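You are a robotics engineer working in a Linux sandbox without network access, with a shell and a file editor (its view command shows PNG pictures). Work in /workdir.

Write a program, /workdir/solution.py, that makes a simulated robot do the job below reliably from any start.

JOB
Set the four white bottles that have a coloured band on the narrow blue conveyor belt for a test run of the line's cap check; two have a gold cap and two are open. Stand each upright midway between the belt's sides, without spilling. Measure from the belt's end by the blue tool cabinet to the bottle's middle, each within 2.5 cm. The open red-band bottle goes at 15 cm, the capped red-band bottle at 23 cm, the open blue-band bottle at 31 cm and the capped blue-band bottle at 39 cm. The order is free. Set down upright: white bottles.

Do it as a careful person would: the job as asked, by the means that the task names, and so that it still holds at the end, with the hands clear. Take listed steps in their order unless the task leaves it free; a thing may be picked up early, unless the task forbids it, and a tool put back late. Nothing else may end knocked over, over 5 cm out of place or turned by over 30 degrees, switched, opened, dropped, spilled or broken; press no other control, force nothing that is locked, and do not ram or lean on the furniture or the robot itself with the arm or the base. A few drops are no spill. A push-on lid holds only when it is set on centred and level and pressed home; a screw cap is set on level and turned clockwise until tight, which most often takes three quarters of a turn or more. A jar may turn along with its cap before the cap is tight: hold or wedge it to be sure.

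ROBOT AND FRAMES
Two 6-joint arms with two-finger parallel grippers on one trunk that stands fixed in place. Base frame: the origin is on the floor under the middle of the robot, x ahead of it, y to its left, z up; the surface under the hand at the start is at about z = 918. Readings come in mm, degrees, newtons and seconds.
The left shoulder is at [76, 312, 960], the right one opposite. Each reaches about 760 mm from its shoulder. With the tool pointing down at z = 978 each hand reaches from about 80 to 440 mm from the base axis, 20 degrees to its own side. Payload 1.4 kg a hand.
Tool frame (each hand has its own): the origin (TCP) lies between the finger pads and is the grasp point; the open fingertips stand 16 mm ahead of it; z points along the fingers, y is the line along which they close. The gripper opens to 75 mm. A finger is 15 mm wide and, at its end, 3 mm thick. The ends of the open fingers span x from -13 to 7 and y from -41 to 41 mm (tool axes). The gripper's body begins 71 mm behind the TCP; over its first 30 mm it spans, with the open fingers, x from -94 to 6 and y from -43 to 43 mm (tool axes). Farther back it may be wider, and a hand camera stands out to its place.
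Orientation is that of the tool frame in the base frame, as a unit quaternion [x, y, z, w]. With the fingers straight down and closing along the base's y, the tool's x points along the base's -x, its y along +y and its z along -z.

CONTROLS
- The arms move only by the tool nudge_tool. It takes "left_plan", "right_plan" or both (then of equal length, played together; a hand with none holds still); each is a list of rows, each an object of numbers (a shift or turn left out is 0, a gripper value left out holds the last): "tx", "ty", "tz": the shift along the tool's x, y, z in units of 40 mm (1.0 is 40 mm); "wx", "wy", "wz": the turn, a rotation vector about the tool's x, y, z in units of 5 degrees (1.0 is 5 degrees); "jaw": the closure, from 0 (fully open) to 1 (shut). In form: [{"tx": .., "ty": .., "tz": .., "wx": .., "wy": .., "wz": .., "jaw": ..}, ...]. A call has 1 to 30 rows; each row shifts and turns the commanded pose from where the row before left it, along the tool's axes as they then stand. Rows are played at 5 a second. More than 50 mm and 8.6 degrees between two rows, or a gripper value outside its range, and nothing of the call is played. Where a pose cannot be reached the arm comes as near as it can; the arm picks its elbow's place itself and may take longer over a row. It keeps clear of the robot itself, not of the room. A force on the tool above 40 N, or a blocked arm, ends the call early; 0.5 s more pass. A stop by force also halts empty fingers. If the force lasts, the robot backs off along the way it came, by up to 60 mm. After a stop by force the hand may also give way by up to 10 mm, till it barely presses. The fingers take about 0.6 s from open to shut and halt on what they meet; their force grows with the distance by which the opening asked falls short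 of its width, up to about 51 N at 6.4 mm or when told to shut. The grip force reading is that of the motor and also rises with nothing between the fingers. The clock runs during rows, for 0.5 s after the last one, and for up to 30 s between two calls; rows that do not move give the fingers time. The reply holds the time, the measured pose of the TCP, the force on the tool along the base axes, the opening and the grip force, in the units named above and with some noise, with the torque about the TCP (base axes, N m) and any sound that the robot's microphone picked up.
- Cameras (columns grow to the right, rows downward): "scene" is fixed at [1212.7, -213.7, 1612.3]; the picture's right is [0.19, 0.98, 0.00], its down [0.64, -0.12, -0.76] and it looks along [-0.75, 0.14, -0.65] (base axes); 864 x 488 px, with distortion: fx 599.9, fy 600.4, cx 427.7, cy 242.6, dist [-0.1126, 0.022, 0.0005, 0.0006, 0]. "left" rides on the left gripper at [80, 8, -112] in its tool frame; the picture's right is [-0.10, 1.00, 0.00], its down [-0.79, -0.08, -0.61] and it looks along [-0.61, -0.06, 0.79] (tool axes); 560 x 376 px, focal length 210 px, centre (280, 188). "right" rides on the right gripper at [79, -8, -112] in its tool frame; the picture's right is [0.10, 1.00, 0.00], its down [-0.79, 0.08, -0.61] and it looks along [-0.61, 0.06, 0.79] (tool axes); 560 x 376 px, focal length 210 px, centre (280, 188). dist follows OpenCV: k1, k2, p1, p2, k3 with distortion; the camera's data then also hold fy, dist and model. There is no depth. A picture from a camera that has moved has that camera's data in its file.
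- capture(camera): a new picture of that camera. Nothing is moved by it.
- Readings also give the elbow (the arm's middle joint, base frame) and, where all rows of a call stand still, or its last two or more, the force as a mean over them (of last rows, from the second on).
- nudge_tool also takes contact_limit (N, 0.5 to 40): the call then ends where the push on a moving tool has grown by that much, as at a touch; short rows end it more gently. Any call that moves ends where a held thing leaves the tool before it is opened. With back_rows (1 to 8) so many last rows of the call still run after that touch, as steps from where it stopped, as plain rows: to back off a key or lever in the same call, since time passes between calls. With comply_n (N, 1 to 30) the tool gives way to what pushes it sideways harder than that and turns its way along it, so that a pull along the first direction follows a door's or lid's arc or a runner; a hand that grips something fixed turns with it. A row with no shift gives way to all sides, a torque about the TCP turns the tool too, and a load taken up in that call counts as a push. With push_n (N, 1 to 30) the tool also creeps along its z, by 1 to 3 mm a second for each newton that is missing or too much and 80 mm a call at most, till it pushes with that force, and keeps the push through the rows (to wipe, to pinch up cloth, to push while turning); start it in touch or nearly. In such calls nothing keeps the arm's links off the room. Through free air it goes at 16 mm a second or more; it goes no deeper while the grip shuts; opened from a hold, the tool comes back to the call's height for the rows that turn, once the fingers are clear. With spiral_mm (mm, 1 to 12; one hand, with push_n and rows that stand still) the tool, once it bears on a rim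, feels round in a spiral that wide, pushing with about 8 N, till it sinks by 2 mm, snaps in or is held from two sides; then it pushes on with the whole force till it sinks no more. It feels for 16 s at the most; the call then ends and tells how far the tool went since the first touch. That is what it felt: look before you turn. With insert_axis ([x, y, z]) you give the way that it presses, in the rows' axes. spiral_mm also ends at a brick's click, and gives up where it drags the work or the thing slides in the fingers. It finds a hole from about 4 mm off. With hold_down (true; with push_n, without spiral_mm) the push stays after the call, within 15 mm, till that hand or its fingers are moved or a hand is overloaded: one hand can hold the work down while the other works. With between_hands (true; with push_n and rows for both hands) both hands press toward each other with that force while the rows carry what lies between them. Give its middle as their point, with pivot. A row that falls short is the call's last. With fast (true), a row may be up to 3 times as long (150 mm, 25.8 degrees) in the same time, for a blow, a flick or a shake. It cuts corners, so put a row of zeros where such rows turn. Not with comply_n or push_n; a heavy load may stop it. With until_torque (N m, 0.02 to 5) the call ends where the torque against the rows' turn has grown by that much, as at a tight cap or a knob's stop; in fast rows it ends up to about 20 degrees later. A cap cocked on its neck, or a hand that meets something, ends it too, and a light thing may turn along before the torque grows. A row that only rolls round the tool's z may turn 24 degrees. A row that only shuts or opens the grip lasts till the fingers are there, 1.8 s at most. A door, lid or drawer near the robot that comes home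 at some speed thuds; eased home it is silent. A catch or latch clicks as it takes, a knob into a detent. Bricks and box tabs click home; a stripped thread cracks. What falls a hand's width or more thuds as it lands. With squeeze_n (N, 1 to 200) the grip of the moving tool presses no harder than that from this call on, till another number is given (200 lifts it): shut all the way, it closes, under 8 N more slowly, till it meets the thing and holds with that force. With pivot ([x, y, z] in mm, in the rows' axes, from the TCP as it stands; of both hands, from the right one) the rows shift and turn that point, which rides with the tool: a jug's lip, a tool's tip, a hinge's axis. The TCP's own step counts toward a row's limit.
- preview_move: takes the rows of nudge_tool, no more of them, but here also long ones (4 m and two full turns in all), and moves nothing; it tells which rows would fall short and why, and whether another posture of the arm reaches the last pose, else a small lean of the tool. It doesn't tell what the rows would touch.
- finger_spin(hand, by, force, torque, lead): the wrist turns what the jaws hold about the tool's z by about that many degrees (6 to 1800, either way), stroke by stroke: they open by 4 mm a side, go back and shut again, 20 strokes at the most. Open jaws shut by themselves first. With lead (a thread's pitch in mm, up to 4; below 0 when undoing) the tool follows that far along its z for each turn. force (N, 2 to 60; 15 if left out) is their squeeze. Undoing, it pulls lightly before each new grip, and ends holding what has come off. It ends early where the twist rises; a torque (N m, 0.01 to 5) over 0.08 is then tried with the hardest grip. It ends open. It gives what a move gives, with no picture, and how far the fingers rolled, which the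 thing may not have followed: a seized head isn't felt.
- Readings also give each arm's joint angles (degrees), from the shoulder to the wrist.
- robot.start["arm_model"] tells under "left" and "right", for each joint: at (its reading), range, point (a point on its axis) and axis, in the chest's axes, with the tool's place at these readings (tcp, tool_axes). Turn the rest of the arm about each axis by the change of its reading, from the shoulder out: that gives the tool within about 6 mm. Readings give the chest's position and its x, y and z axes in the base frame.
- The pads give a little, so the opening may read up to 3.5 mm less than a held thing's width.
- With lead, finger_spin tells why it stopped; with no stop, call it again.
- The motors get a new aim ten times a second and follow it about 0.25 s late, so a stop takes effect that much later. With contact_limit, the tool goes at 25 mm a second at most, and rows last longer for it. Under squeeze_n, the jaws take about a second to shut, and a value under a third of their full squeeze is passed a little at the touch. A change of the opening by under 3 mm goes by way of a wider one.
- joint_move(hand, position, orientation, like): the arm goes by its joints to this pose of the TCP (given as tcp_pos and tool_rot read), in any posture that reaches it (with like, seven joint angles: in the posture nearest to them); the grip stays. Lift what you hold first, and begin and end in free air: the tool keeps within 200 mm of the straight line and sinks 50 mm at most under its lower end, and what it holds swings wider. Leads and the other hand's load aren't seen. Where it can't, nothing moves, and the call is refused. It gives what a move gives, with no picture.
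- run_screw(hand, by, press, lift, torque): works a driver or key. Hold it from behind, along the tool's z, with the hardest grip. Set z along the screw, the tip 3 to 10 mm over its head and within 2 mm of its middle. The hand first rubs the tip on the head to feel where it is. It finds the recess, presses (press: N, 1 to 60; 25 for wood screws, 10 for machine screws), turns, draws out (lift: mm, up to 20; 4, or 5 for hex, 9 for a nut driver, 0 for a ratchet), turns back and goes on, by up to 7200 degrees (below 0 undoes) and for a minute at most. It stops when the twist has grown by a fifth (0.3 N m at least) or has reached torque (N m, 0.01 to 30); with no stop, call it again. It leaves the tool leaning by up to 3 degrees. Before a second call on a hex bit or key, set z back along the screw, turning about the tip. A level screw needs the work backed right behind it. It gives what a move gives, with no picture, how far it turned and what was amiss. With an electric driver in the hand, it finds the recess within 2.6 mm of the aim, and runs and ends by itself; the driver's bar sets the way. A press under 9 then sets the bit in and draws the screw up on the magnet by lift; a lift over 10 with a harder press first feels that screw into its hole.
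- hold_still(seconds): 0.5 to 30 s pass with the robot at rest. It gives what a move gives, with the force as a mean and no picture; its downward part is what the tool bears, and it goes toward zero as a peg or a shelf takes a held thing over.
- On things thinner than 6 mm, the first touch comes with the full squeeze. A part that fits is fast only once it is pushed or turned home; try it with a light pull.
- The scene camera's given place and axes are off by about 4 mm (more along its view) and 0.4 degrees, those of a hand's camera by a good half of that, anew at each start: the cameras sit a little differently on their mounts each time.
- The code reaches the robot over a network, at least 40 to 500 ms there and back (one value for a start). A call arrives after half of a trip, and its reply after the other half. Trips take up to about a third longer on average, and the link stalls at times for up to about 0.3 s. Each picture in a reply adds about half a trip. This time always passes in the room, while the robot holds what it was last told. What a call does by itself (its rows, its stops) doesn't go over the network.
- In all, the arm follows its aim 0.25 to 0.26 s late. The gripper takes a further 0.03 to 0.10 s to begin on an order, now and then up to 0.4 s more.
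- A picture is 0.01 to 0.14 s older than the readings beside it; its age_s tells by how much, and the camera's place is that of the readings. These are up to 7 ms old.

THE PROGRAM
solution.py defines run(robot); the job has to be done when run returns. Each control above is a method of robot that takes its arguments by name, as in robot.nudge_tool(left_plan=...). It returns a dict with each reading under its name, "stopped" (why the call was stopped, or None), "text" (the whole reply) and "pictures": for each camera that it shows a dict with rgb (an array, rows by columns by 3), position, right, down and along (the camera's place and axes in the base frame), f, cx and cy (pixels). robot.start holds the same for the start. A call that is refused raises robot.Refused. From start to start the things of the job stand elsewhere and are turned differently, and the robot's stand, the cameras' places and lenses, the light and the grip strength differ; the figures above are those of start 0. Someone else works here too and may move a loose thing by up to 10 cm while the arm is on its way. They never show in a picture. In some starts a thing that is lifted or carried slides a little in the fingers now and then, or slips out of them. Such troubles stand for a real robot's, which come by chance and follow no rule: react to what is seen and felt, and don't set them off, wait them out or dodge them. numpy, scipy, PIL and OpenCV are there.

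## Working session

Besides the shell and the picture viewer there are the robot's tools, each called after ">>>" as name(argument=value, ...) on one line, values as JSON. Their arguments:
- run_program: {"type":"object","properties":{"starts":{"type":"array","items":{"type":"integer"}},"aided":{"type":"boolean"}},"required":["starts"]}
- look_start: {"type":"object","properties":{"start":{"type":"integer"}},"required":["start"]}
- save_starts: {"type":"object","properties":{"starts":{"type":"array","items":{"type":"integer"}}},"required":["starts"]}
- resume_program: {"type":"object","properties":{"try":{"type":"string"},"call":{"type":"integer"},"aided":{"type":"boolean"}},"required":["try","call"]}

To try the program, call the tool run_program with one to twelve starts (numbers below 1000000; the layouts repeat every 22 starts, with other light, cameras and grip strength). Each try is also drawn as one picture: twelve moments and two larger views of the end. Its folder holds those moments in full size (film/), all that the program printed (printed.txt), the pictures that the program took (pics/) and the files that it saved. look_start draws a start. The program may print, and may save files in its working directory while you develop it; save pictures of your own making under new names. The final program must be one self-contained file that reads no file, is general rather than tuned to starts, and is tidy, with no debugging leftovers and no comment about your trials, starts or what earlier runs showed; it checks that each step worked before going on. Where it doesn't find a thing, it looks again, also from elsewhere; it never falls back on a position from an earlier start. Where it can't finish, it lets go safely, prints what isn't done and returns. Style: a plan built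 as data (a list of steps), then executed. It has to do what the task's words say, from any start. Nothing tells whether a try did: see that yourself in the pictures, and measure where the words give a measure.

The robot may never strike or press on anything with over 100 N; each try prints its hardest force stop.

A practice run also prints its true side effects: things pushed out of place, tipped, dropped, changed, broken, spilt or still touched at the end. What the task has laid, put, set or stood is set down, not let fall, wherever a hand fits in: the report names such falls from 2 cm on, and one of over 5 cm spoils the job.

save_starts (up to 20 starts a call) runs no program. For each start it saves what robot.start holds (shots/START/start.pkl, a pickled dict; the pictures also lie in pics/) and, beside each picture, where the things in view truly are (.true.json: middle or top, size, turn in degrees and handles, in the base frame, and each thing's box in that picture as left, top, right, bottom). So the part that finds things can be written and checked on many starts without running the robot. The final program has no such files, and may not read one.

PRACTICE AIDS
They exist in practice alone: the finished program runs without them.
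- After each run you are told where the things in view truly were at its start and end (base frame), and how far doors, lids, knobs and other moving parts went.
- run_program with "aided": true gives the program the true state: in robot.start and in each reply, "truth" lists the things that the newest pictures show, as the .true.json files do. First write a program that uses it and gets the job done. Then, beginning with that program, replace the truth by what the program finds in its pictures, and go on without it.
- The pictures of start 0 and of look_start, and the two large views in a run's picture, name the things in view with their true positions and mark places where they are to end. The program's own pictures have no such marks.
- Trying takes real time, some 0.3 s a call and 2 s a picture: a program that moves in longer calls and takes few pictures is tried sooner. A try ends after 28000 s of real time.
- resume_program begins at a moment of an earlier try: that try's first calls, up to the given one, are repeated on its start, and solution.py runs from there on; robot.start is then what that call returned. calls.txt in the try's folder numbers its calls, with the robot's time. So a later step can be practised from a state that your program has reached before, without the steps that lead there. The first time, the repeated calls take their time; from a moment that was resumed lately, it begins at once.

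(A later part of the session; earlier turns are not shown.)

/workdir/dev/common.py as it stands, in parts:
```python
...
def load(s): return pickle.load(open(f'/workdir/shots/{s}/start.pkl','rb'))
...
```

>>> run_program(starts=[14,5,19,11], aided=true)

```text
start 14: the program ran to its end; ended at 619 s after 359 calls; force stops 0; side effects: none; picture: runs/016_start14/film.png
truly, at the start (base frame, mm): sample bottle middle [410.0, -369.0, 964.0], turned -140.0 degrees; belt's tail end top [680.0, -190.0, 920.0], turned -180.0 degrees; sample bottle middle [385.0, -267.0, 964.0], turned 133.0 degrees; reject bottle middle [327.0, -172.0, 964.0], turned 57.0 degrees; reject bottle middle [454.0, -65.0, 964.0], turned -71.0 degrees; gold cap middle [385.0, -267.0, 1007.0], turned 133.0 degrees; stop gate middle [622.0, -356.0, 981.0], turned to 0.0 degrees (shut 0.0, open 90.0); inspection lamp switch middle [500.0, -462.0, 951.0], turned to 0.0 degrees (shut 0.0, open 90.0); gold cap middle [327.0, -172.0, 1007.0], turned 57.0 degrees; speed dial middle [805.0, -325.0, 986.0], turned to 45.0 degrees (shut 0.0, open 90.0); direction switch middle [805.0, -235.0, 986.0], turned to 0.0 degrees (shut 0.0, open 90.0); microfibre cloth middle [549.0, 599.0, 893.0]; white carton middle [790.0, -530.0, 938.0], turned 177.0 degrees; start button middle [893.0, -335.0, 982.0], slid to -0.0 (shut 0.0, open 4.0); stop button middle [893.0, -270.0, 982.0], slid to -0.0 (shut 0.0, open 4.0); jog button middle [893.0, -205.0, 982.0], slid to -0.0 (shut 0.0, open 4.0)
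truly, at the end (base frame, mm): sample bottle middle [680.0, -213.0, 966.0], turned -95.0 degrees; belt's tail end top [680.0, -190.0, 920.0], turned -180.0 degrees; sample bottle middle [680.0, -290.0, 966.0], turned 70.0 degrees; reject bottle middle [678.0, -130.0, 966.0], turned 52.0 degrees; reject bottle middle [679.0, -49.0, 966.0], turned -77.0 degrees; microfibre cloth middle [549.0, 599.0, 893.0]; inspection lamp switch middle [500.0, -462.0, 951.0], turned to 0.0 degrees (shut 0.0, open 90.0)
truly, parts that move: stop gate turns from 0 (shut) to 90 (open) degrees: 0 at the start, 0 to 0 on the way, 0 at the end; inspection lamp switch turns from 0 (shut) to 90 (open) degrees: 0 at the start, 0 to 0 on the way, 0 at the end; speed dial turns from 0 (shut) to 90 (open) degrees: 45 at the start, 45 to 45 on the way, 45 at the end; direction switch turns from 0 (shut) to 90 (open) degrees: 0 at the start, 0 to 0 on the way, 0 at the end; start button slides from 0 (shut) to 4 (open) mm: -0 at the start, -0 to -0 on the way, -0 at the end; stop button slides from 0 (shut) to 4 (open) mm: -0 at the start, -0 to -0 on the way, -0 at the end; jog button slides from 0 (shut) to 4 (open) mm: -0 at the start, -0 to -0 on the way, -0 at the end; main switch turns from 0 (shut) to 90 (open) degrees: 90 at the start, 90 to 90 on the way, 90 at the end
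Looking again, as the open red-band bottle isn't where it was.
Looking again, as the open red-band bottle has slid in the fingers.
Looking again, as the capped blue-band bottle has slid in the fingers.
Looking again, as something holds the hand back.
Done: the open red-band bottle at 15 cm.
Done: the capped red-band bottle at 23 cm.
Done: the open blue-band bottle at 31 cm.
Done: the capped blue-band bottle at 39 cm.
calls 359 cpu 149

start 5: the program ran to its end; ended at 547 s after 275 calls; force stops 0; side effects: none; picture: runs/016_start5/film.png
truly, at the start (base frame, mm): sample bottle middle [337.0, -585.0, 964.0], turned 95.0 degrees; belt's tail end top [559.0, -615.0, 920.0], turned 135.0 degrees; sample bottle middle [431.0, -407.0, 964.0], turned 89.0 degrees; reject bottle middle [396.0, -274.0, 964.0], turned -51.0 degrees; reject bottle middle [502.0, -358.0, 964.0], turned -8.0 degrees; gold cap middle [431.0, -407.0, 1007.0], turned 89.0 degrees; inspection lamp switch middle [239.0, -680.0, 951.0], turned to 0.0 degrees (shut 0.0, open 90.0); gold cap middle [396.0, -274.0, 1007.0], turned -51.0 degrees; stop gate middle [400.0, -692.0, 981.0], turned to 0.0 degrees (shut 0.0, open 90.0)
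truly, at the end (base frame, mm): sample bottle middle [547.0, -622.0, 966.0], turned 95.0 degrees; belt's tail end top [559.0, -615.0, 920.0], turned 135.0 degrees; sample bottle middle [496.0, -673.0, 966.0], turned 24.0 degrees; reject bottle middle [606.0, -570.0, 966.0], turned -51.0 degrees; reject bottle middle [655.0, -512.0, 966.0], turned -29.0 degrees; inspection lamp switch middle [239.0, -680.0, 951.0], turned to 0.0 degrees (shut 0.0, open 90.0); stop gate middle [400.0, -692.0, 981.0], turned to 0.0 degrees (shut 0.0, open 90.0); gold cap middle [496.0, -673.0, 1009.0], turned 24.0 degrees; gold cap middle [606.0, -570.0, 1009.0], turned -51.0 degrees
truly, parts that move: inspection lamp switch turns from 0 (shut) to 90 (open) degrees: 0 at the start, 0 to 0 on the way, 0 at the end; stop gate turns from 0 (shut) to 90 (open) degrees: 0 at the start, 0 to 0 on the way, 0 at the end; direction switch turns from 0 (shut) to 90 (open) degrees: 0 at the start, 0 to 0 on the way, 0 at the end; speed dial turns from 0 (shut) to 90 (open) degrees: 45 at the start, 45 to 45 on the way, 45 at the end; main switch turns from 0 (shut) to 90 (open) degrees: 90 at the start, 90 to 90 on the way, 90 at the end; counter reset button slides from 0 (shut) to 4 (open) mm: -0 at the start, -0 to -0 on the way, -0 at the end; carton belt switch turns from 0 (shut) to 90 (open) degrees: 0 at the start, 0 to 0 on the way, 0 at the end; jog button slides from 0 (shut) to 4 (open) mm: -0 at the start, -0 to -0 on the way, -0 at the end
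Looking again, as the capped blue-band bottle isn't where it was.
Looking again, as the capped blue-band bottle has slid in the fingers.
Done: the open red-band bottle at 15 cm.
Done: the capped red-band bottle at 23 cm.
Done: the open blue-band bottle at 31 cm.
Done: the capped blue-band bottle at 39 cm.
calls 275 cpu 142

start 19: the program ran to its end; ended at 745 s after 375 calls; force stops 0; side effects: reject bottle tipped; sample bottle tipped; sample bottle tipped; reject bottle tipped; spilled 56 ml or g; reject bottle was dropped, not set down; picture: runs/016_start19/film.png
truly, at the start (base frame, mm): sample bottle middle [484.0, -311.0, 964.0], turned -133.0 degrees; belt's tail end top [730.0, -140.0, 920.0], turned -180.0 degrees; sample bottle middle [431.0, -221.0, 964.0], turned -126.0 degrees; reject bottle middle [381.0, -154.0, 964.0], turned -106.0 degrees; reject bottle middle [479.0, 15.0, 964.0], turned 108.0 degrees; gold cap middle [431.0, -221.0, 1007.0], turned -126.0 degrees; inspection lamp switch middle [550.0, -412.0, 951.0], turned to 0.0 degrees (shut 0.0, open 90.0); gold cap middle [381.0, -154.0, 1007.0], turned -106.0 degrees; tester hood middle [513.0, -770.0, 1046.0], turned to -0.0 degrees (shut 0.0, open 95.0)
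truly, at the end (base frame, mm): sample bottle middle [670.0, -188.0, 935.0], turned -60.0 degrees; belt's tail end top [730.0, -140.0, 920.0], turned -180.0 degrees; sample bottle middle [596.0, -168.0, 935.0], turned -71.0 degrees; reject bottle middle [654.0, -94.0, 935.0], turned -78.0 degrees; reject bottle middle [480.0, -15.0, 935.0], turned 114.0 degrees; gold cap middle [557.0, -182.0, 934.0], turned -71.0 degrees; inspection lamp switch middle [550.0, -412.0, 951.0], turned to 0.0 degrees (shut 0.0, open 90.0); stop gate middle [672.0, -306.0, 981.0], turned to 0.0 degrees (shut 0.0, open 90.0); gold cap middle [612.0, -103.0, 934.0], turned -78.0 degrees
truly, parts that move: inspection lamp switch turns from 0 (shut) to 90 (open) degrees: 0 at the start, 0 to 0 on the way, 0 at the end; tester hood turns from 0 (shut) to 95 (open) degrees: -0 at the start, -0 to -0 on the way, -0 at the end; stop gate turns from 0 (shut) to 90 (open) degrees: 0 at the start, 0 to 0 on the way, 0 at the end; direction switch turns from 0 (shut) to 90 (open) degrees: 0 at the start, 0 to 0 on the way, 0 at the end; main switch turns from 0 (shut) to 90 (open) degrees: 90 at the start, 90 to 90 on the way, 90 at the end; emergency stop slides from 0 (shut) to 8 (open) mm: 0 at the start, 0 to 0 on the way, 0 at the end; carton belt switch turns from 0 (shut) to 90 (open) degrees: 0 at the start, 0 to 0 on the way, 0 at the end; counter reset button slides from 0 (shut) to 4 (open) mm: -0 at the start, -0 to -0 on the way, -0 at the end
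Looking again, as the open red-band bottle isn't where it was.
Looking again, as the open red-band bottle has left the fingers.
Looking again, as something holds the hand back.
The bottle isn't put down yet, as the capped red-band bottle isn't seen in the fingers.
The bottle isn't put down yet, as the capped red-band bottle isn't seen in the fingers.
The bottle isn't put down yet, as something holds the hand back.
The bottle isn't put down yet, as something holds the hand back.
Looking again, as the capped blue-band bottle has left the fingers.
Looking again, as the open blue-band bottle isn't seen in the fingers.
Looking again, as something holds the hand back.
Looking again, as something holds the hand back.
Looking again, as something holds the hand back.
Looking again, as something holds the hand back.
Looking again, as something holds the hand back.
Looking again, as no bottle is found.
Looking again, as no bottle is found.
Looking again, as no bottle is found.
NOT DONE: the open red-band bottle at 15 cm.
NOT DONE: the capped red-band bottle at 23 cm.
NOT DONE: the open blue-band bottle at 31 cm.
NOT DONE: the capped blue-band bottle at 39 cm.
calls 375 cpu 173

start 11: the program ran to its end; ended at 581 s after 300 calls; force stops 0; side effects: none; picture: runs/016_start11/film.png
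truly, at the start (base frame, mm): sample bottle middle [443.0, 108.0, 964.0], turned 92.0 degrees; belt's tail end top [680.0, 210.0, 920.0], turned -180.0 degrees; sample bottle middle [320.0, 222.0, 964.0], turned 129.0 degrees; reject bottle middle [384.0, 244.0, 964.0], turned 162.0 degrees; reject bottle middle [422.0, 468.0, 964.0], turned 159.0 degrees; gold cap middle [320.0, 222.0, 1007.0], turned 129.0 degrees; gold cap middle [384.0, 244.0, 1007.0], turned 162.0 degrees; tester hood middle [463.0, -420.0, 1046.0], turned to -0.0 degrees (shut 0.0, open 95.0); sample rack middle [370.0, -625.0, 933.0], turned -180.0 degrees; test button middle [575.0, -367.0, 977.0], slid to -0.0 (shut 0.0, open 4.0); lab beaker middle [550.0, -615.0, 965.0], turned -180.0 degrees; stop gate middle [622.0, 44.0, 981.0], turned to 0.0 degrees (shut 0.0, open 90.0); inspection lamp switch middle [500.0, -62.0, 951.0], turned to 0.0 degrees (shut 0.0, open 90.0); white bottle middle [677.0, -452.0, 966.0], turned 103.0 degrees; check scale middle [480.0, -820.0, 927.0], turned 90.0 degrees
truly, at the end (base frame, mm): sample bottle middle [678.0, 193.0, 966.0], turned 119.0 degrees; belt's tail end top [680.0, 210.0, 920.0], turned -180.0 degrees; sample bottle middle [676.0, 110.0, 966.0], turned 120.0 degrees; reject bottle middle [679.0, 273.0, 966.0], turned -123.0 degrees; reject bottle middle [676.0, 352.0, 966.0], turned 116.0 degrees; tester hood middle [463.0, -420.0, 1046.0], turned to -0.0 degrees (shut 0.0, open 95.0); sample rack middle [370.0, -625.0, 933.0], turned -180.0 degrees; test button middle [575.0, -367.0, 977.0], slid to -0.0 (shut 0.0, open 4.0); lab beaker middle [550.0, -615.0, 965.0], turned -180.0 degrees; white bottle middle [677.0, -452.0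, 966.0], turned 103.0 degrees; check scale middle [480.0, -820.0, 927.0], turned 90.0 degrees; gold cap middle [679.0, 273.0, 1009.0], turned -123.0 degrees
truly, parts that move: tester hood turns from 0 (shut) to 95 (open) degrees: -0 at the start, -0 to -0 on the way, -0 at the end; test button slides from 0 (shut) to 4 (open) mm: -0 at the start, -0 to -0 on the way, -0 at the end; stop gate turns from 0 (shut) to 90 (open) degrees: 0 at the start, 0 to 0 on the way, 0 at the end; inspection lamp switch turns from 0 (shut) to 90 (open) degrees: 0 at the start, 0 to 0 on the way, 0 at the end; direction switch turns from 0 (shut) to 90 (open) degrees: 0 at the start, 0 to 0 on the way, 0 at the end; speed dial turns from 0 (shut) to 90 (open) degrees: 45 at the start, 45 to 45 on the way, 45 at the end; main switch turns from 0 (shut) to 90 (open) degrees: 90 at the start, 90 to 90 on the way, 90 at the end; counter reset button slides from 0 (shut) to 4 (open) mm: -0 at the start, -0 to -0 on the way, -0 at the end
Looking again, as the capped blue-band bottle has left the fingers.
Looking again, as the capped red-band bottle has slid in the fingers.
Done: the open red-band bottle at 15 cm.
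Done: the capped red-band bottle at 23 cm.
Done: the open blue-band bottle at 31 cm.
Done: the capped blue-band bottle at 39 cm.
calls 300 cpu 151
```

```bash
cd /workdir; grep -v "^standing\|^locate\|^view\|fit_belt\|^correct" runs/016_start19/trace.txt | grep -B4 -A5 "FAULT slip" | cut -c1-175 | grep -v "^== find_belt"; grep -v "^standing\|^locate\|^view\|fit_belt\|^correct" runs/016_start14/trace.txt | grep -B8 -A3 "holds the hand" | cut -c1-175
```

```text
check_grip foot_t [86.6  1.  22. ] h 89.0 pitch 9.6 axis [2.2 1.8] at [141.9 257.6 928.1] e[5.9 3.6 0.4] tilt3
== carry
drive #43 t116.7 at [ 143.4  258.4 1037.4] [36.2 12.4] lag [  2.3   1.7 -21.2] [ 0.1  2.9 -0.3] gap 21.4 foot [141.1 256.6 948.1]
drive #44 t119.8 at [ 146.1  197.4 1048.4] [33.2 10.7] lag [  2.9   3.7 -10.1] [ 0.   1.9 -0.1] gap 21.4 foot [142.  193.4 959.3]
** FAULT slip [142.  193.4 959.3]
!! SETBACK the open red-band bottle has left the fingers
== free_hand
drive #49 t129.4 at [ 166.1  228.7 1077.1] [33.2  8.7] lag [-1.4 -2.9 -1.4] [-0.  -0.   0.2] gap 55.9
drive #50 t130.9 at [ 167.2  230.5 1075.5] [33.1  9.4] lag [-0.3 -1.1 -9.9] [-0.   0.6  0.3] gap 55.9
--
drive #106 t251.3 at [ 227.2    0.6 1037.7] [18.1 14.5] lag [-0.   3.3 -5.2] [0.2 1.6 0.2] gap 26.2 foot [227.8   3.1 949.6]
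check_grip foot_t [86.1  0.2 19.2] h 88.2 pitch 14.4 axis [-0.1  0.8] at [227.6   3.6 949.4] e[ 3.6 -2.4  2.7] tilt1
== set_down
drive #109 t255.2 at [ 228.8   -0.3 1019.6] [18.2 14.8] lag [ 0.8  3.8 -8.9] [0.3 2.1 0.3] gap 26.2 foot [229.5   3.1 931.4]
** FAULT slip [229.5   3.1 931.4]
  REACH 110 ['row 1 (row 1: the arm is stretched; short by 0.0 mm and 4.0 degrees)']
  REACH 111 ['row 1 (row 1: the arm is stretched; short by 11.0 mm and 0.0 degrees)']
drive #111 t259.1 at [ 229.3    2.5 1011.2] [18.2 17.8] lag [0. 0. 0.] [0. 0. 0.] gap 31.3 foot [231.3  10.3 923.3]
drive #112 t261.9 at [ 227.2   -2.  1029.2] [18.2 13.6] lag [-0.8 -1.2  5.9] [ 0.1 -0.8  0.2] gap 31.3 foot [227.2  -0.4 940.9]
drive #113 t263.4 at [ 228.1   -1.3 1026.9] [18.3 13.9] lag [-0.7 -1.8  9.6] [ 0.1 -1.3  0.3] gap 31.3 foot [228.4   0.6 938.6]
--
check_grip foot_t [87.5  1.2 18.8] h 89.4 pitch 14.1 axis [1.5 0.4] at [329.2 182.6 951.1] e[5.2 3.6 0.4] tilt1
drive #193 t421.1 at [ 309.2  113.5 1041.1] [-10.2  14.7] lag [2.7 1.8 2.1] [ 0.1 -0.2 -0.4] gap 26.6 foot [307.3 117.2 951.8]
check_grip foot_t [87.7  1.3 18.2] h 89.5 pitch 14.0 axis [1.  0.3] at [306.5 118.  951.7] e[4.5 3.  2. ] tilt1
drive #196 t426.1 at [ 345.7   58.  1040.2] [-16.9  14.7] lag [-1.1  2.8  4.9] [-0.3 -0.2 -0.6] gap 26.6 foot [343.   62.1 950.8]
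** FAULT slip [343.   62.1 950.8]
!! SETBACK the capped blue-band bottle has left the fingers
== free_hand
drive #201 t435.9 at [ 333.9   94.1 1061.1] [-17.5  13.9] lag [ 0.5 -4.   5.8] [ 0.1 -0.9  0.2] gap 55.6
drive #202 t437.6 at [ 334.2   95.7 1078.7] [-17.4  14. ] lag [ 0.8 -2.4  0.5] [-0.1 -0.8  0.5] gap 55.6
--
drive #255 t533.6 at [ 309.1   -3.  1035.8] [12.2 17.3] lag [4.3 1.  6.1] [ 0.8 -0.1  0.2] gap 21.2 foot [308.1  -3.6 950.6]
check_grip foot_t [81.4  0.8 26.4] h 85.6 pitch 17.4 axis [-0.3  1. ] at [308.9  -3.9 950.2] e[ 3.9 -0.9  0.5] tilt1
== set_down
drive #258 t537.8 at [ 309.4    1.6 1007.4] [12.  18.7] lag [ 4.1 -1.  -7.2] [ 0.9  1.3 -0.3] gap 21.2 foot [309.5   2.8 921.8]
** FAULT slip [309.5   2.8 921.8]
  REACH 259 ['row 1 (row 1: the arm is stretched; short by 0.0 mm and 3.0 degrees)']
drive #260 t541.5 at [ 307.4   -0.5 1035.3] [11.9 18.2] lag [ 2.5 -5.3  6.6] [ 0.9  2.2 -0.4] gap 26.3 foot [306.7  -0.  949.6]
drive #261 t543.7 at [ 308.8    4.6 1021.5] [11.9 17. ] lag [ 1.7 -4.2  7.4] [ 1.   1.8 -0.4] gap 26.3 foot [307.7   3.4 935.9]
drive #262 t545.5 at [ 309.4    2.5 1020.6] [11.9 15.9] lag [ 1.5 -5.2 18.4] [ 1.1  0.3 -0.4] gap 26.3 foot [307.9  -0.3 935. ]
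drive #263 t547.0 at [ 309.2    2.8 1020.4] [11.9 15.2] lag [ 1.  -6.5 22.2] [ 1.2 -0.4 -0.5] gap 26.3 foot [307.6  -1.  934.8]
check_grip foot_t [50.  -0.3 24.7] h 55.7 pitch 30.1 axis [-0.5  0.3] at [307.9   0.9 937.6] e[-0.1  0.9  0.9] tilt1
== set_down
drive #323 t560.0 at [308.2  -1.4 991. ] [ 3.2 30.3] lag [-0.1  4.9 -7.5] [0.2 1.8 0.2] gap 33.5 foot [308.7   2.6 935.3]
** FAULT slip [308.7   2.6 935.3]
drive #325 t564.7 at [307.   -7.3 999.8] [ 3.2 28. ] lag [-1.4 -6.8 11. ] [-0.3 -2.1  0. ] gap 21.9 foot [307.3  -5.6 944. ]
drive #326 t566.3 at [307.3  -6.6 999.7] [ 3.2 27.9] lag [ -2.  -12.4  20.1] [-0.6 -4.3 -0. ] gap 21.9 foot [307.6  -5.  943.9]
drive #327 t568.0 at [307.4  -6.1 999.3] [ 3.2 27.9] lag [ -2.5 -17.5  28.7] [-0.9 -6.4 -0.1] gap 21.9 foot [307.7  -4.5 943.5]
drive #328 t571.6 at [ 307.5   -5.7 1002.1] [ 3.2 34.2] lag [0.1 0.4 2.8] [-0.4 -0.1 -0.5] gap 21.9 foot [308.7   2.  946.9]
!! SETBACK something holds the hand back
== find_belt
== free_hand
check_grip foot_t [76.3  0.9 28.7] h 81.0 pitch 26.9 axis [7.2 0.2] at [308.4  13.4 922.9] e[-0.6  6.4  1.2] tilt7
```

```bash
cd /workdir; grep -n "^view" runs/016_start19/trace.txt | awk '{print $2}' | tr '\n' ' '; python dev/replay.py 016_start19 46 47 198 199; python - <<'E'
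import pickle
L=pickle.load(open('/workdir/runs/016_start19/log.pkl','rb'))
for n,a,k,r in L:
    if n in (44,45,109,110,111,196,197,258,259,260) and a!='capture': print(n,r['right_tcp_pos'],r['right_finger_gap'],r['right_joint angles'][1:5])
E
```

```text
#8 #13 #20 #25 #30 #34 #37 #41 #46 #56 #60 #64 #68 #72 #76 #80 #84 #87 #91 #95 #98 #101 #104 #107 #124 #132 #134 #149 #153 #157 #162 #166 #170 #174 #177 #180 #184 #188 #191 #194 #198 #208 #212 #216 #221 #225 #229 #233 #236 #239 #243 #247 #250 #253 #256 #269 #277 #288 #292 #312 #316 #320 #325 #329 #335 #339 #343 #347 #351 #357 #361 #365 #370 #374 44 [549.2, 9.7, 1038.7] 21.4 [20.6, 0.0, 99.6, -17.3]
45 [548.2, 9.6, 1036.2] 0.1 [20.6, 0.0, 99.7, -16.8]
109 [746.3, -75.5, 1009.1] 26.2 [63.8, 0.0, 29.7, 13.4]
110 [740.4, -75.9, 1003.7] 31.3 [63.3, 0.0, 30.2, 15.7]
111 [743.5, -76.0, 1000.7] 31.3 [68.0, 0.0, 20.7, 21.2]
196 [684.7, -192.0, 1029.4] 26.6 [39.9, 0.0, 67.9, 2.4]
197 [683.9, -191.5, 1027.6] 0.1 [39.9, 0.0, 68.1, 2.7]
258 [742.2, -152.1, 997.4] 21.2 [55.5, 0.0, 44.9, 10.5]
259 [742.5, -152.8, 996.5] 26.3 [55.7, 0.0, 44.7, 10.8]
260 [744.3, -150.1, 1025.3] 26.3 [57.7, 0.0, 35.0, 17.6]
```

View /workdir/dev/v.png

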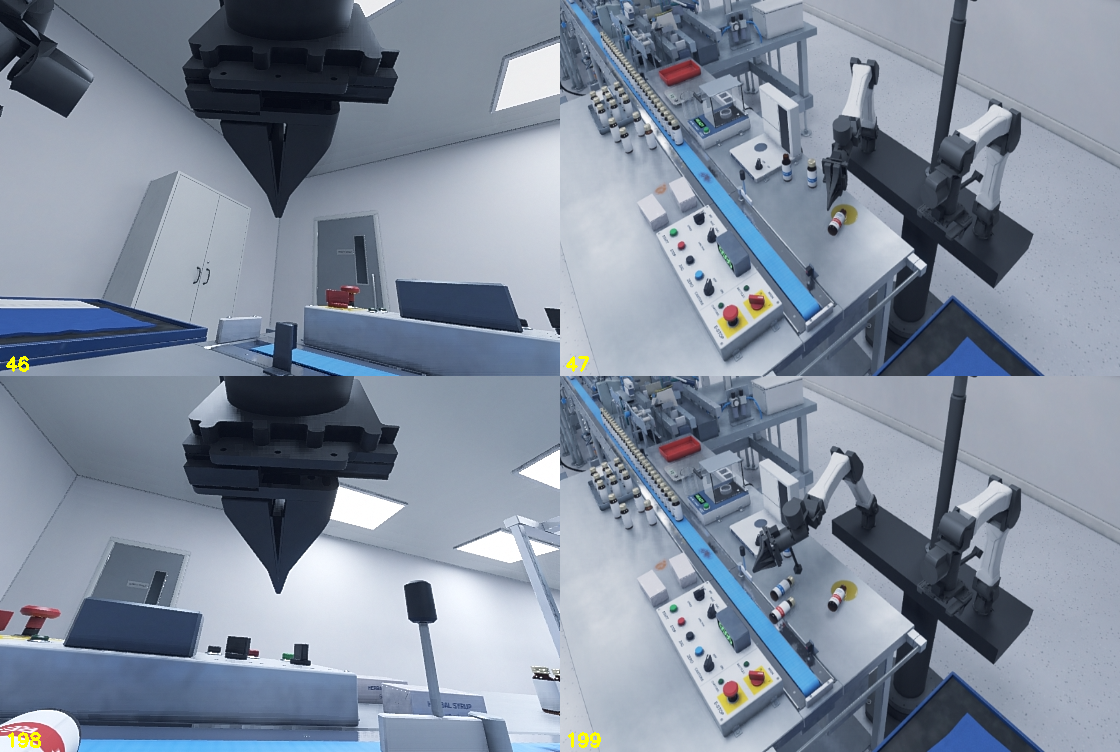

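```bash
cd /workdir; wc -l dev/src/*.py; cat dev/src/a_head.py dev/src/e_job.py
```

```text
   78 dev/src/a_head.py
  323 dev/src/b_vision.py
  315 dev/src/c_plan.py
  143 dev/src/d_hand.py
  452 dev/src/e_job.py
   73 dev/src/z_debug.py
   25 dev/src/z_fault.py
 1409 total
"""Stand the four banded bottles on the conveyor belt for a test run of the cap check.

The belt and the bottles are found in the scene picture and in the hand's pictures. A plan, a
list of steps, is made from what was seen and then executed. Every step checks its own result;
when a check fails, the robot looks again and makes a new plan for what is left.

Lengths are in mm and angles in degrees. The belt's frame has its origin under the axis of the
end roller: u runs along the belt, away from the cabinet, v across it, towards the robot.
"""
import functools
import itertools
from collections import Counter, namedtuple

import cv2
import numpy as np
from scipy import ndimage
from scipy.spatial.transform import Rotation

# ---------------------------------------------------------------- the job and its things

Kind = namedtuple("Kind", "colour capped")
GOALS = {Kind("red", False): 150.0, Kind("red", True): 230.0,
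         Kind("blue", False): 310.0, Kind("blue", True): 390.0}

UP = np.array([0.0, 0.0, 1.0])
TABLE_Z, BELT_Z = 918.0, 920.0
BELT_HALF_WIDTH, ROLLER_RADIUS = 28.0, 20.0

BODY_RADIUS, NECK_RADIUS, CAP_RADIUS = 17.5, 11.3, 14.0
LABEL, BAND = (7.0, 67.6), (24.2, 38.2)     # lower and upper edge, above the bottle's foot
SHOULDER_HEIGHT, BOTTLE_HEIGHT = 76.0, 96.0


def name_of(kind):
    return f"{'capped' if kind.capped else 'open'} {kind.colour}-band bottle"


def unit(vectors):
    return vectors / np.maximum(np.linalg.norm(vectors, axis=-1, keepdims=True), 1e-9)


def level_direction(yaw):
    yaw = np.radians(yaw)
    return np.stack([np.cos(yaw), np.sin(yaw), np.zeros_like(yaw)], -1)


def bearing(vectors):
    return np.degrees(np.arctan2(vectors[..., 1], vectors[..., 0]))


def turn(rotation_vector):
    return Rotation.from_rotvec(rotation_vector, degrees=True).as_matrix()


def turn_of(matrix):
    return Rotation.from_matrix(matrix).as_rotvec(degrees=True)


def grid(*axes):
    return np.stack(np.meshgrid(*axes, indexing="ij"), -1).reshape(-1, len(axes)).astype(float)


class Belt:
    """The belt's frame; heights stay those of the base frame."""

    def __init__(self, end, yaw):
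        self.end, self.yaw = np.array([end[0], end[1], 0.0]), yaw
        self.axes = np.array([level_direction(yaw), level_direction(yaw - 90.0), UP])

    def to_base(self, points):
        return self.end + np.asarray(points, float) @ self.axes

    def from_base(self, points):
        return (np.asarray(points, float) - self.end) @ self.axes.T

    def shifted(self, along=0.0, across=0.0):
        return Belt(self.to_base([along, across, 0.0]), self.yaw)



# ---------------------------------------------------------------- the job

Held = namedtuple("Held", "kind foot axis")             # the bottle in the hand, in the tool frame

# A lookout faces the point (u, v), with the TCP this far from the arm's base, this high and this steep.
TABLE_LOOKOUTS = ((260, 220, 190, 1130, 52), (80, 220, 220, 1130, 52), (450, 200, 240, 1140, 52),
                  (150, 80, 360, 1130, 52), (400, 80, 360, 1130, 52))
END_LOOKOUTS = ((110, 0, 410, 1120, 50), (30, 0, 370, 1140, 50), (180, 0, 450, 1100, 50), (0, 0, 420, 1120, 50))
ABOVE_BOTTLES = TABLE_Z + BOTTLE_HEIGHT + 45            # a height of the TCP
CLOSE_RANGE = 260.0                                     # within it the hand sees better than the scene camera
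ALONG_RANGE, ACROSS_TOLERANCE = (-12.0, 18.0), 8.0
EMPTY_GAP = 15.0
RIM_TOUCH = 0.5                                         # a held bottle leans a little and lands on its rim


def require(condition, problem):
    if not condition:
        raise Setback(problem)


def distance(a, b):
    return np.hypot(*(a[:2] - b[:2]))


def identify(sightings, kinds, known_feet):
    """Tell the sightings apart by their tops, and by where each bottle was seen last."""
    def stayed(sighting, kind):
        return kind in known_feet and distance(known_feet[kind], sighting.foot) < 20

    def evidence(sighting, kind):
        return 1.6 * stayed(sighting, kind) - abs(sighting.gold - kind.capped)

    found = {}
    for colour in LEAST_TINT:
        pair = [kind for kind in kinds if kind.colour == colour]
        seen = [s for s in sightings if s.colour == colour
                and s.quality > (0.5 if any(stayed(s, kind) for kind in pair) else 0.65)][:len(pair)]
        options = sorted(((sum(map(evidence, seen, order)), order)
                          for order in itertools.permutations(pair, len(seen))), reverse=True)
        if len(options) == 1 or options[0][0] > options[1][0] + 0.5:
            found.update(zip(options[0][1], seen))
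    return found


class Job:
    """What is known of the station, and the steps that plans are made of.

    All places are those that the scene camera gives; the hand finds its own among them by sight.
    """

    def __init__(self, robot):
        self.robot = robot
        self.hands = [Hand(robot, side) for side in ("left", "right")]
        self.hand = self.belt = self.held = None
        self.scene_turn, self.end_known = np.eye(3), False
        self.feet, self.in_sight = {}, set()
        self.failures = Counter()
        self.creep = 2.0                                # the arm stretches as it is relieved of its weight

    # -------- seeing

    def picture(self, camera):
        view = View(self.robot.capture(camera=camera)["pictures"][camera])
        if camera == "scene":
            view.rotate(self.scene_turn, view.position)
        return view

    def on_surface(self, points):
        """These points, dropped onto the belt or the table."""
        on_belt = np.abs(self.belt.from_base(points)[..., 1:2]) < BELT_HALF_WIDTH
        return points * [1, 1, 0] + np.where(on_belt, BELT_Z, TABLE_Z) * UP

    def holds(self, kind):
        return bool(self.held) and self.held.kind == kind

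    def held_foot(self):
        return self.hand.pose.position + self.hand.pose.rotation @ self.held.foot

    def is_in_place(self, kind):
        if kind not in self.feet or self.holds(kind):
            return False
        along, across, _ = self.belt.from_base(self.feet[kind])
        return ALONG_RANGE[0] < along - GOALS[kind] < ALONG_RANGE[1] and abs(across) < ACROSS_TOLERANCE

    def standing_bottles(self, view, height_spread):
        """The sightings, by kind, of the bottles that stand on the table or the belt."""
        places = self.on_surface(self.belt.to_base(grid(np.arange(-80, 660, 3), np.arange(-30, 420, 3), [0])))
        sightings = find_bottles(view, places, height_spread=height_spread)
        if self.held:
            to_held = self.held_foot() + BAND[0] * UP - view.position
            sightings = [s for s in sightings if s.colour != self.held.kind.colour
                         or np.linalg.norm(np.cross(to_held, unit(s.foot + BAND[0] * UP - view.position))) > 35]
        return identify(sightings, [kind for kind in GOALS if not self.holds(kind)], self.feet)

    def check_grip(self, view):
        """Measure how the bottle sits in the fingers now."""
        kind, foot, axis = self.held
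        require(self.hand.gap > EMPTY_GAP, f"the {name_of(kind)} has left the fingers")
        changes = grid(np.arange(-24, 25, 6), np.arange(-51, 10, 3), np.arange(-9, 10, 3))  # tilt, slide, depth
        rotations = self.hand.pose.rotation @ turn(changes[:, :1] * [0, 1, 0])
        feet = foot + changes[:, 1:2] * axis + changes[:, 2:] * np.cross([0, -1, 0], axis)
        sightings = find_bottles(view, self.hand.pose.position + np.einsum("nij,nj->ni", rotations, feet),
                                 rotations @ axis, height_spread=5.0, tilt_spread=6.0)
        sighting = next((s for s in sightings if s.colour == kind.colour), None)
        require(sighting, f"the {name_of(kind)} isn't seen in the fingers")
        position, rotation = self.hand.pose
        self.held = Held(kind, (sighting.foot - position) @ rotation, sighting.axis @ rotation)

    def held_in_scene(self, scene):
        """Where the scene picture shows the held bottle's foot, as a list of one place or none."""
        steps = np.arange(-18, 19, 3)
        sightings = find_bottles(scene, self.held_foot() + grid(steps, steps, [0]), self.hand.pose.rotation @ self.held.axis)
        return [s.foot for s in sightings if s.colour == self.held.kind.colour and s.quality > 0.55][:1]

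    def look(self):
        """Look with both cameras, and bring the places of the bottles and of the hand up to date.

        Gives the hand's view and its sightings of standing bottles.
        """
        view, scene = self.hand.view(self.belt.yaw), self.picture("scene")
        if self.held:
            self.check_grip(view)
        from_scene = self.standing_bottles(scene, 0.1)
        self.feet.update({kind: self.on_surface(sighting.foot) for kind, sighting in from_scene.items()})
        seen = self.standing_bottles(view, 5.0)
        ranges = {kind: np.linalg.norm(sighting.foot - view.position) for kind, sighting in seen.items()}
        marks = [(s.foot - self.feet[kind], [1.5 + ranges[kind] / 80] * 2 + [s.height_doubt + 0.3])
                 for kind, s in seen.items() if kind in self.feet]
        if self.held:
            marks += [(self.held_foot() - foot, [3.5, 3.5, np.inf]) for foot in self.held_in_scene(scene)]
        error = self.hand.locate(*map(np.array, zip(*marks)), view) if marks else np.zeros(3)
        for kind, sighting in seen.items():
            foot = self.on_surface(sighting.foot - error)
            if ranges[kind] < CLOSE_RANGE or kind not in self.feet or (
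                    kind not in from_scene and distance(foot, self.feet[kind]) > 15):
                self.feet[kind] = foot
        self.in_sight = set(from_scene) | set(seen)
        return view, seen

    def close_look(self, kind):
        """The sighting of the bottle that should stand in front of the hand."""
        expected = self.feet[kind]
        sighting = self.look()[1].get(kind) or self.look()[1].get(kind)
        require(sighting and distance(self.feet[kind], expected) < 20, f"the {name_of(kind)} isn't where it was")
        return sighting

    # -------- getting about

    def space(self):
        idle = next(hand for hand in self.hands if hand is not self.hand)
        return Space(self.belt, self.hand.arm, self.hand.offset, self.hand.twist, idle.spheres())

    def obstacles(self):
        return [foot for kind, foot in self.feet.items() if not self.holds(kind)]

    def is_free(self, stance, apart_from=None, gap=NARROW_GAP, margin=3):
        """Whether the hand all but reaches this stance and has room there."""
        space, others = self.space(), [foot for kind, foot in self.feet.items() if kind != apart_from]
        return (space.reachable(stance, LONGEST_STRETCH + 6)
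                and space.clearances(stance, hand_spheres(gap), others).min() > margin)

    def carried(self, gap):
        """The hand and what it holds, as spheres in the tool frame."""
        return np.vstack([hand_spheres(gap)] + ([bottle_spheres(self.held.foot, self.held.axis)] if self.held else []))

    def route(self, goal, longest_leg=130.0):
        """Stances on a clear way to the goal, close enough together to keep the arm's sag small."""
        _, corners = plan_path(self.space(), self.hand.stance, goal, self.carried(self.hand.gap), self.obstacles(),
                               keep_low=bool(self.held))
        if corners is None:
            raise NoWay("there is no clear way")
        stances = []
        for start, end in zip(corners, corners[1:]):
            count = int(np.ceil((np.linalg.norm((end - start) * [1, 1, 1, 2, 2]) - 3) / longest_leg))
            stances += list(np.linspace(start, end, count + 1)[1:])
        return stances

    def travel(self, goal, pace=BRISK):
        for stance in self.route(goal):
            self.hand.move(stance, pace)

    def tour(self, lookouts):
        """What is seen from each of these lookouts in turn, as far as there is a way to it."""
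        for u, v, radius, height, pitch in lookouts:
            yaw = self.hand.arm.azimuth(self.belt.to_base([u, v, 0]))
            try:
                self.travel(np.r_[(self.hand.arm.base + radius * level_direction(yaw))[:2], height, yaw, pitch])
            except NoWay:
                continue
            yield self.look()

    # -------- handling the held bottle

    def stance_for(self, foot, yaw):
        """The stance in which the held bottle is upright with its foot at this point."""
        pitch = np.degrees(np.arctan2(-self.held.axis[2], -self.held.axis[0]))
        return np.r_[foot - tool_rotation(yaw, pitch) @ self.held.foot, yaw, pitch]

    def carry_to(self, foot, yaw, highest_hold=np.inf):
        """Bring the held bottle low over a place, making a new way whenever something has shifted."""
        kind = self.held.kind
        for _ in range(6):
            hold = -self.held.foot @ self.held.axis
            require(hold < highest_hold, f"the {name_of(kind)} has slid in the fingers")
            require(self.is_free(self.stance_for(foot, yaw), kind),
                    f"the {name_of(kind)} can't be set down there as it is held")
            too_low = foot[2] + carry_height(hold) - self.held_foot()[2]
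            if too_low > 6:
                self.hand.move(backed_off(self.hand.stance, 0, too_low), SLOW)
            grip, obstacles = self.held.foot, dict(self.feet)
            for stance in self.route(self.stance_for(foot + carry_height(hold) * UP, yaw), longest_leg=85.0):
                self.hand.move(stance, CAREFUL if stance[2] > self.hand.stance[2] - 10 else SLOW)
                self.look()
                if np.linalg.norm(self.held.foot - grip) > 4 or any(
                        distance(place, obstacles.get(other, np.zeros(3))) > 12 for other, place in self.feet.items()):
                    break
            else:
                return
        raise Setback(f"the {name_of(kind)} doesn't arrive")

    def lower_onto(self, foot, yaw):
        """Lower the held bottle till the hand stops sinking, and take the pressure off again."""
        aim = foot - self.creep * level_direction(self.hand.arm.azimuth(foot))
        self.hand.settle(self.stance_for(aim + HOVER * UP, yaw), 2.0)
        self.hand.move(self.stance_for(aim + 4 * UP, yaw), SLOW)
        pressed = 0.0                                   # how far the command has sunk without the hand
        for _ in range(12):
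            before = self.held_foot()
            self.hand.shift((aim - before) * [0.5, 0.5, 0] - 4 * UP, SLOW)
            height, sunk = self.held_foot()[2] - foot[2], before[2] - self.held_foot()[2]
            pressed = max(pressed + 4 - sunk, 0)
            if sunk < 1 and pressed > np.interp(height, [2, 10], [7, 20]):
                self.hand.correct((height - RIM_TOUCH) * UP)
                self.hand.shift((pressed - 3) * UP, SLOW)
                crept = (self.held_foot() - aim) @ level_direction(self.hand.arm.azimuth(foot))
                self.creep = np.clip((self.creep + 2 * crept) / 3, 0, 7)
                return
        raise Setback(f"the {name_of(self.held.kind)} doesn't come to rest")

    def resting_place(self, yaw):
        """The nearest spot on the table or the belt's middle that has room for the held bottle and the hand."""
        here, space = self.held_foot(), self.space()
        spots = self.on_surface(self.belt.to_base(grid(np.arange(0, 520, 8), [0, *range(90, 370, 8)], [0])))
        stances = self.stance_for(here + 12 * UP, yaw) + np.pad(spots - here, ((0, 0), (0, 2)))
        roomy = space.clearances(stances, self.carried(NARROW_GAP), self.obstacles()).min(-1) > 14
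        return min(spots[roomy & space.reachable(stances)], key=lambda spot: distance(spot, here),
                   default=self.on_surface(here))

    def put_down(self):
        """Stand the held bottle on the nearest free spot or, if it can't be brought there, where it hangs."""
        for may_carry in (True, True, False, False):
            upright = (self.hand.pose.rotation @ self.held.axis) @ UP > np.cos(np.radians(8))
            if self.hand.gap < EMPTY_GAP or (upright and self.held_foot()[2] < BELT_Z + 3):
                return
            try:
                if may_carry:
                    self.look()
                yaw = self.hand.stance[3]
                spot = self.resting_place(yaw) if may_carry else self.on_surface(self.held_foot())
                if distance(spot, self.held_foot()) > 10:
                    self.carry_to(spot, yaw)
                self.lower_onto(spot, yaw)
                return
            except Setback as problem:
                print(f"The bottle isn't put down yet, as {problem}.")

    def let_go(self):
        """Open the fingers and draw them back from the standing bottle."""
        self.feet[self.held.kind] = self.on_surface(self.held_foot())
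        self.held = None
        self.hand.open_to(NARROW_GAP)
        self.hand.move(stand_off(self.hand.stance), CAREFUL)

    # -------- steps: getting the picture

    def find_belt(self):
        """Find the belt, and take the arm that is nearer to the bottles' places."""
        for hand in [None] + 2 * self.hands:
            if self.belt:
                return
            if hand:
                hand.rise(hand.stance[2] + 40, 50)
            view = self.picture(hand.side if hand else "scene")
            belt = belt_in(view)[0]
            if belt:
                rotation = room_rotation(view, belt.yaw, 2.0 if hand else 0.5)
                view.rotate(rotation, view.position)
                self.belt, end_shown = belt_in(view)
                if not hand:
                    self.scene_turn, self.end_known = rotation, end_shown
            if self.belt:
                middle = self.belt.to_base([np.mean(list(GOALS.values())), 0, 0])
                self.hand = min(self.hands, key=lambda hand: distance(hand.arm.base, middle))
                self.feet = {kind: s.foot for kind, s in self.standing_bottles(self.picture("scene"), 0.1).items()}
        require(self.belt, "the belt isn't found")

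    def free_hand(self):
        """Stand whatever is still held on a safe spot, and raise the empty hand above the bottles."""
        if self.held:
            self.put_down()
            self.let_go()
        if self.hand.stance[2] < ABOVE_BOTTLES + 20:
            self.hand.rise(ABOVE_BOTTLES + 25, 50)
        self.hand.open_to(FULL_GAP)

    def find_bottles(self):
        """Find all four bottles, from as many lookouts as that takes."""
        found = set()
        for _, seen_by_hand in self.tour(TABLE_LOOKOUTS):
            found |= self.in_sight
            if seen_by_hand and len(found) == len(GOALS):
                break
        self.feet = {kind: foot for kind, foot in self.feet.items() if kind in found}
        require(found, "no bottle is found")

    def find_end(self):
        """If the scene camera doesn't show the belt's end, look for it till two of the hand's views agree."""
        ends = []
        for view, _ in self.tour(() if self.end_known else END_LOOKOUTS):
            fit = fit_belt(view, self.belt, np.arange(0, 480, 5))
            along, shown = find_belt_end(view, fit) if fit else (0.0, False)
            if shown:
                ends.append(along)
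                agreeing = [other for other in ends if abs(other - along) < 8]
                if len(agreeing) > 1:
                    sides = fit if distance(fit.end, self.belt.end) > 12 else self.belt
                    self.belt, self.end_known = sides.shifted(np.mean(agreeing)), True
                    break
        require(self.end_known, "the belt's end can't be made out")

    # -------- steps: moving one bottle

    def check_move(self, move):
        foot = backed_off(move.pick, move.grip.depth, 0)
        require(move.kind in self.feet and distance(self.feet[move.kind], foot) < 20,
                f"the {name_of(move.kind)} isn't where it was")
        require(self.is_free(self.pick_stance(move), move.kind) and self.is_free(move.place, move.kind),
                "something has come in the way")

    def pick_stance(self, move):
        return holding_stance(self.feet[move.kind], move.grip, *move.pick[3:])

    def approach(self, move):
        """Come over the bottle, see that all is as planned, and go down behind it."""
        self.check_move(move)
        for back, pitch in ((70, np.clip(move.pick[4] + 10, 38, 55)), (STAND_OFF, move.pick[4])):
            above = np.r_[backed_off(move.pick, back, 0)[:2], ABOVE_BOTTLES, move.pick[3], pitch]
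            if self.is_free(above, gap=FULL_GAP):
                self.travel(above)
                break
        self.look()
        self.check_move(move)
        stances = self.pick_stance(move), stand_off(self.pick_stance(move))
        if not all(self.is_free(stance, move.kind, FULL_GAP, margin=18) for stance in stances):
            self.hand.open_to(NARROW_GAP + 2)
        self.travel(stances[1], CAREFUL)

    def grasp(self, move):
        """Bring the fingers round the bottle by sight and shut them."""
        if abs(self.close_look(move.kind).gold - move.kind.capped) > 0.7:
            self.feet = {kind._replace(capped=kind.capped != (kind.colour == move.kind.colour)): foot
                         for kind, foot in self.feet.items()}
            raise Setback(f"the two {move.kind.colour}-band bottles were mistaken for each other")
        self.check_move(move)
        self.hand.settle(stand_off(self.pick_stance(move)), 4.0)
        self.hand.move(backed_off(self.pick_stance(move), 3, 3), CAREFUL)
        for _ in range(3):
            self.close_look(move.kind)
            error = self.hand.stance - self.pick_stance(move)
            if np.hypot(*error[:2]) < 2.5 and abs(error[2]) < 4:
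                break
            self.hand.settle(self.pick_stance(move), 1.5)
        position, rotation = self.hand.pose
        self.held = Held(move.kind, (self.feet[move.kind] - position) @ rotation, UP @ rotation)
        self.hand.shut()
        radius = BODY_RADIUS if move.grip.height < SHOULDER_HEIGHT else CAP_RADIUS if move.kind.capped else NECK_RADIUS
        require(abs(self.hand.gap + 1 - 2 * radius) < 5, f"the fingers haven't shut well on the {name_of(move.kind)}")

    def lift(self, move):
        self.hand.move(backed_off(self.hand.stance, 0, LIFT), SLOW)
        self.look()

    def carry(self, move):
        highest_hold = LABEL[1] + 3 if move.grip.height < SHOULDER_HEIGHT else BOTTLE_HEIGHT - 3
        self.carry_to(self.belt.to_base(move.spot), move.place[3], highest_hold)

    def set_down(self, move):
        """Stand the bottle on the belt, again if the pictures then show it off its place."""
        for allowed in (3.5, 3.5, 4.5, ACROSS_TOLERANCE - 2):
            self.lower_onto(self.belt.to_base(move.spot), move.place[3])
            height = self.held_foot()[2]
            view = self.look()[0]
            self.hand.correct((self.held_foot()[2] - height) * UP, view)
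            fit = fit_belt(view, self.belt, move.spot[0] + np.arange(-140, 141, 4))
            if fit:
                self.hand.correct(fit.end - self.belt.end)
            along, across, _ = self.belt.from_base(self.held_foot()) - move.spot
            if abs(across) < allowed and abs(along) < 1.5 * allowed:
                return
            self.hand.move(self.stance_for(self.held_foot() + HOVER * UP, move.place[3]), SLOW)
        raise Setback(f"the {name_of(move.kind)} doesn't get to the belt's middle")

    def release(self, move):
        self.let_go()
        self.close_look(move.kind)
        require(self.is_in_place(move.kind), f"the {name_of(move.kind)} stands off its place")


Step = namedtuple("Step", "action arguments", defaults=[()])

SURVEY = [Step(Job.find_belt), Step(Job.free_hand), Step(Job.find_bottles), Step(Job.find_end)]
MOST_PLANS, MOST_REPEATS = 12, 5


def make_plan(job):
    """The steps that take the bottles which aren't yet in place to the belt."""
    waiting = [kind for kind in job.feet if not job.is_in_place(kind)]
    moves = plan_moves(job.space(), job.feet, waiting, job.failures)
    require(moves, "no bottle that is left can be taken")
    plan = []
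    for move in moves:
        plan += [Step(Job.find_bottles)] if plan else []
        plan += [Step(action, (move,))
                 for action in (Job.approach, Job.grasp, Job.lift, Job.carry, Job.set_down, Job.release)]
        plan += [Step(Job.free_hand)]
    return plan


def execute(job, plan):
    for step in plan:
        try:
            step.action(job, *step.arguments)
        except Setback:
            job.failures.update((move.kind, move.grip) for move in step.arguments)
            raise


def run(robot):
    job, problems = Job(robot), Counter()
    for plans_left in range(MOST_PLANS, -1, -1):
        try:
            execute(job, SURVEY)
            if all(map(job.is_in_place, GOALS)) or not plans_left or MOST_REPEATS in problems.values():
                break
            execute(job, make_plan(job))
        except (Setback, robot.Refused) as problem:
            problems[str(problem)] += 1
            print(f"Looking again, as {problem}.")
    for kind, along in GOALS.items():
        print(f"{'Done' if job.is_in_place(kind) else 'NOT DONE'}: the {name_of(kind)} at {along / 10:.0f} cm.")
```

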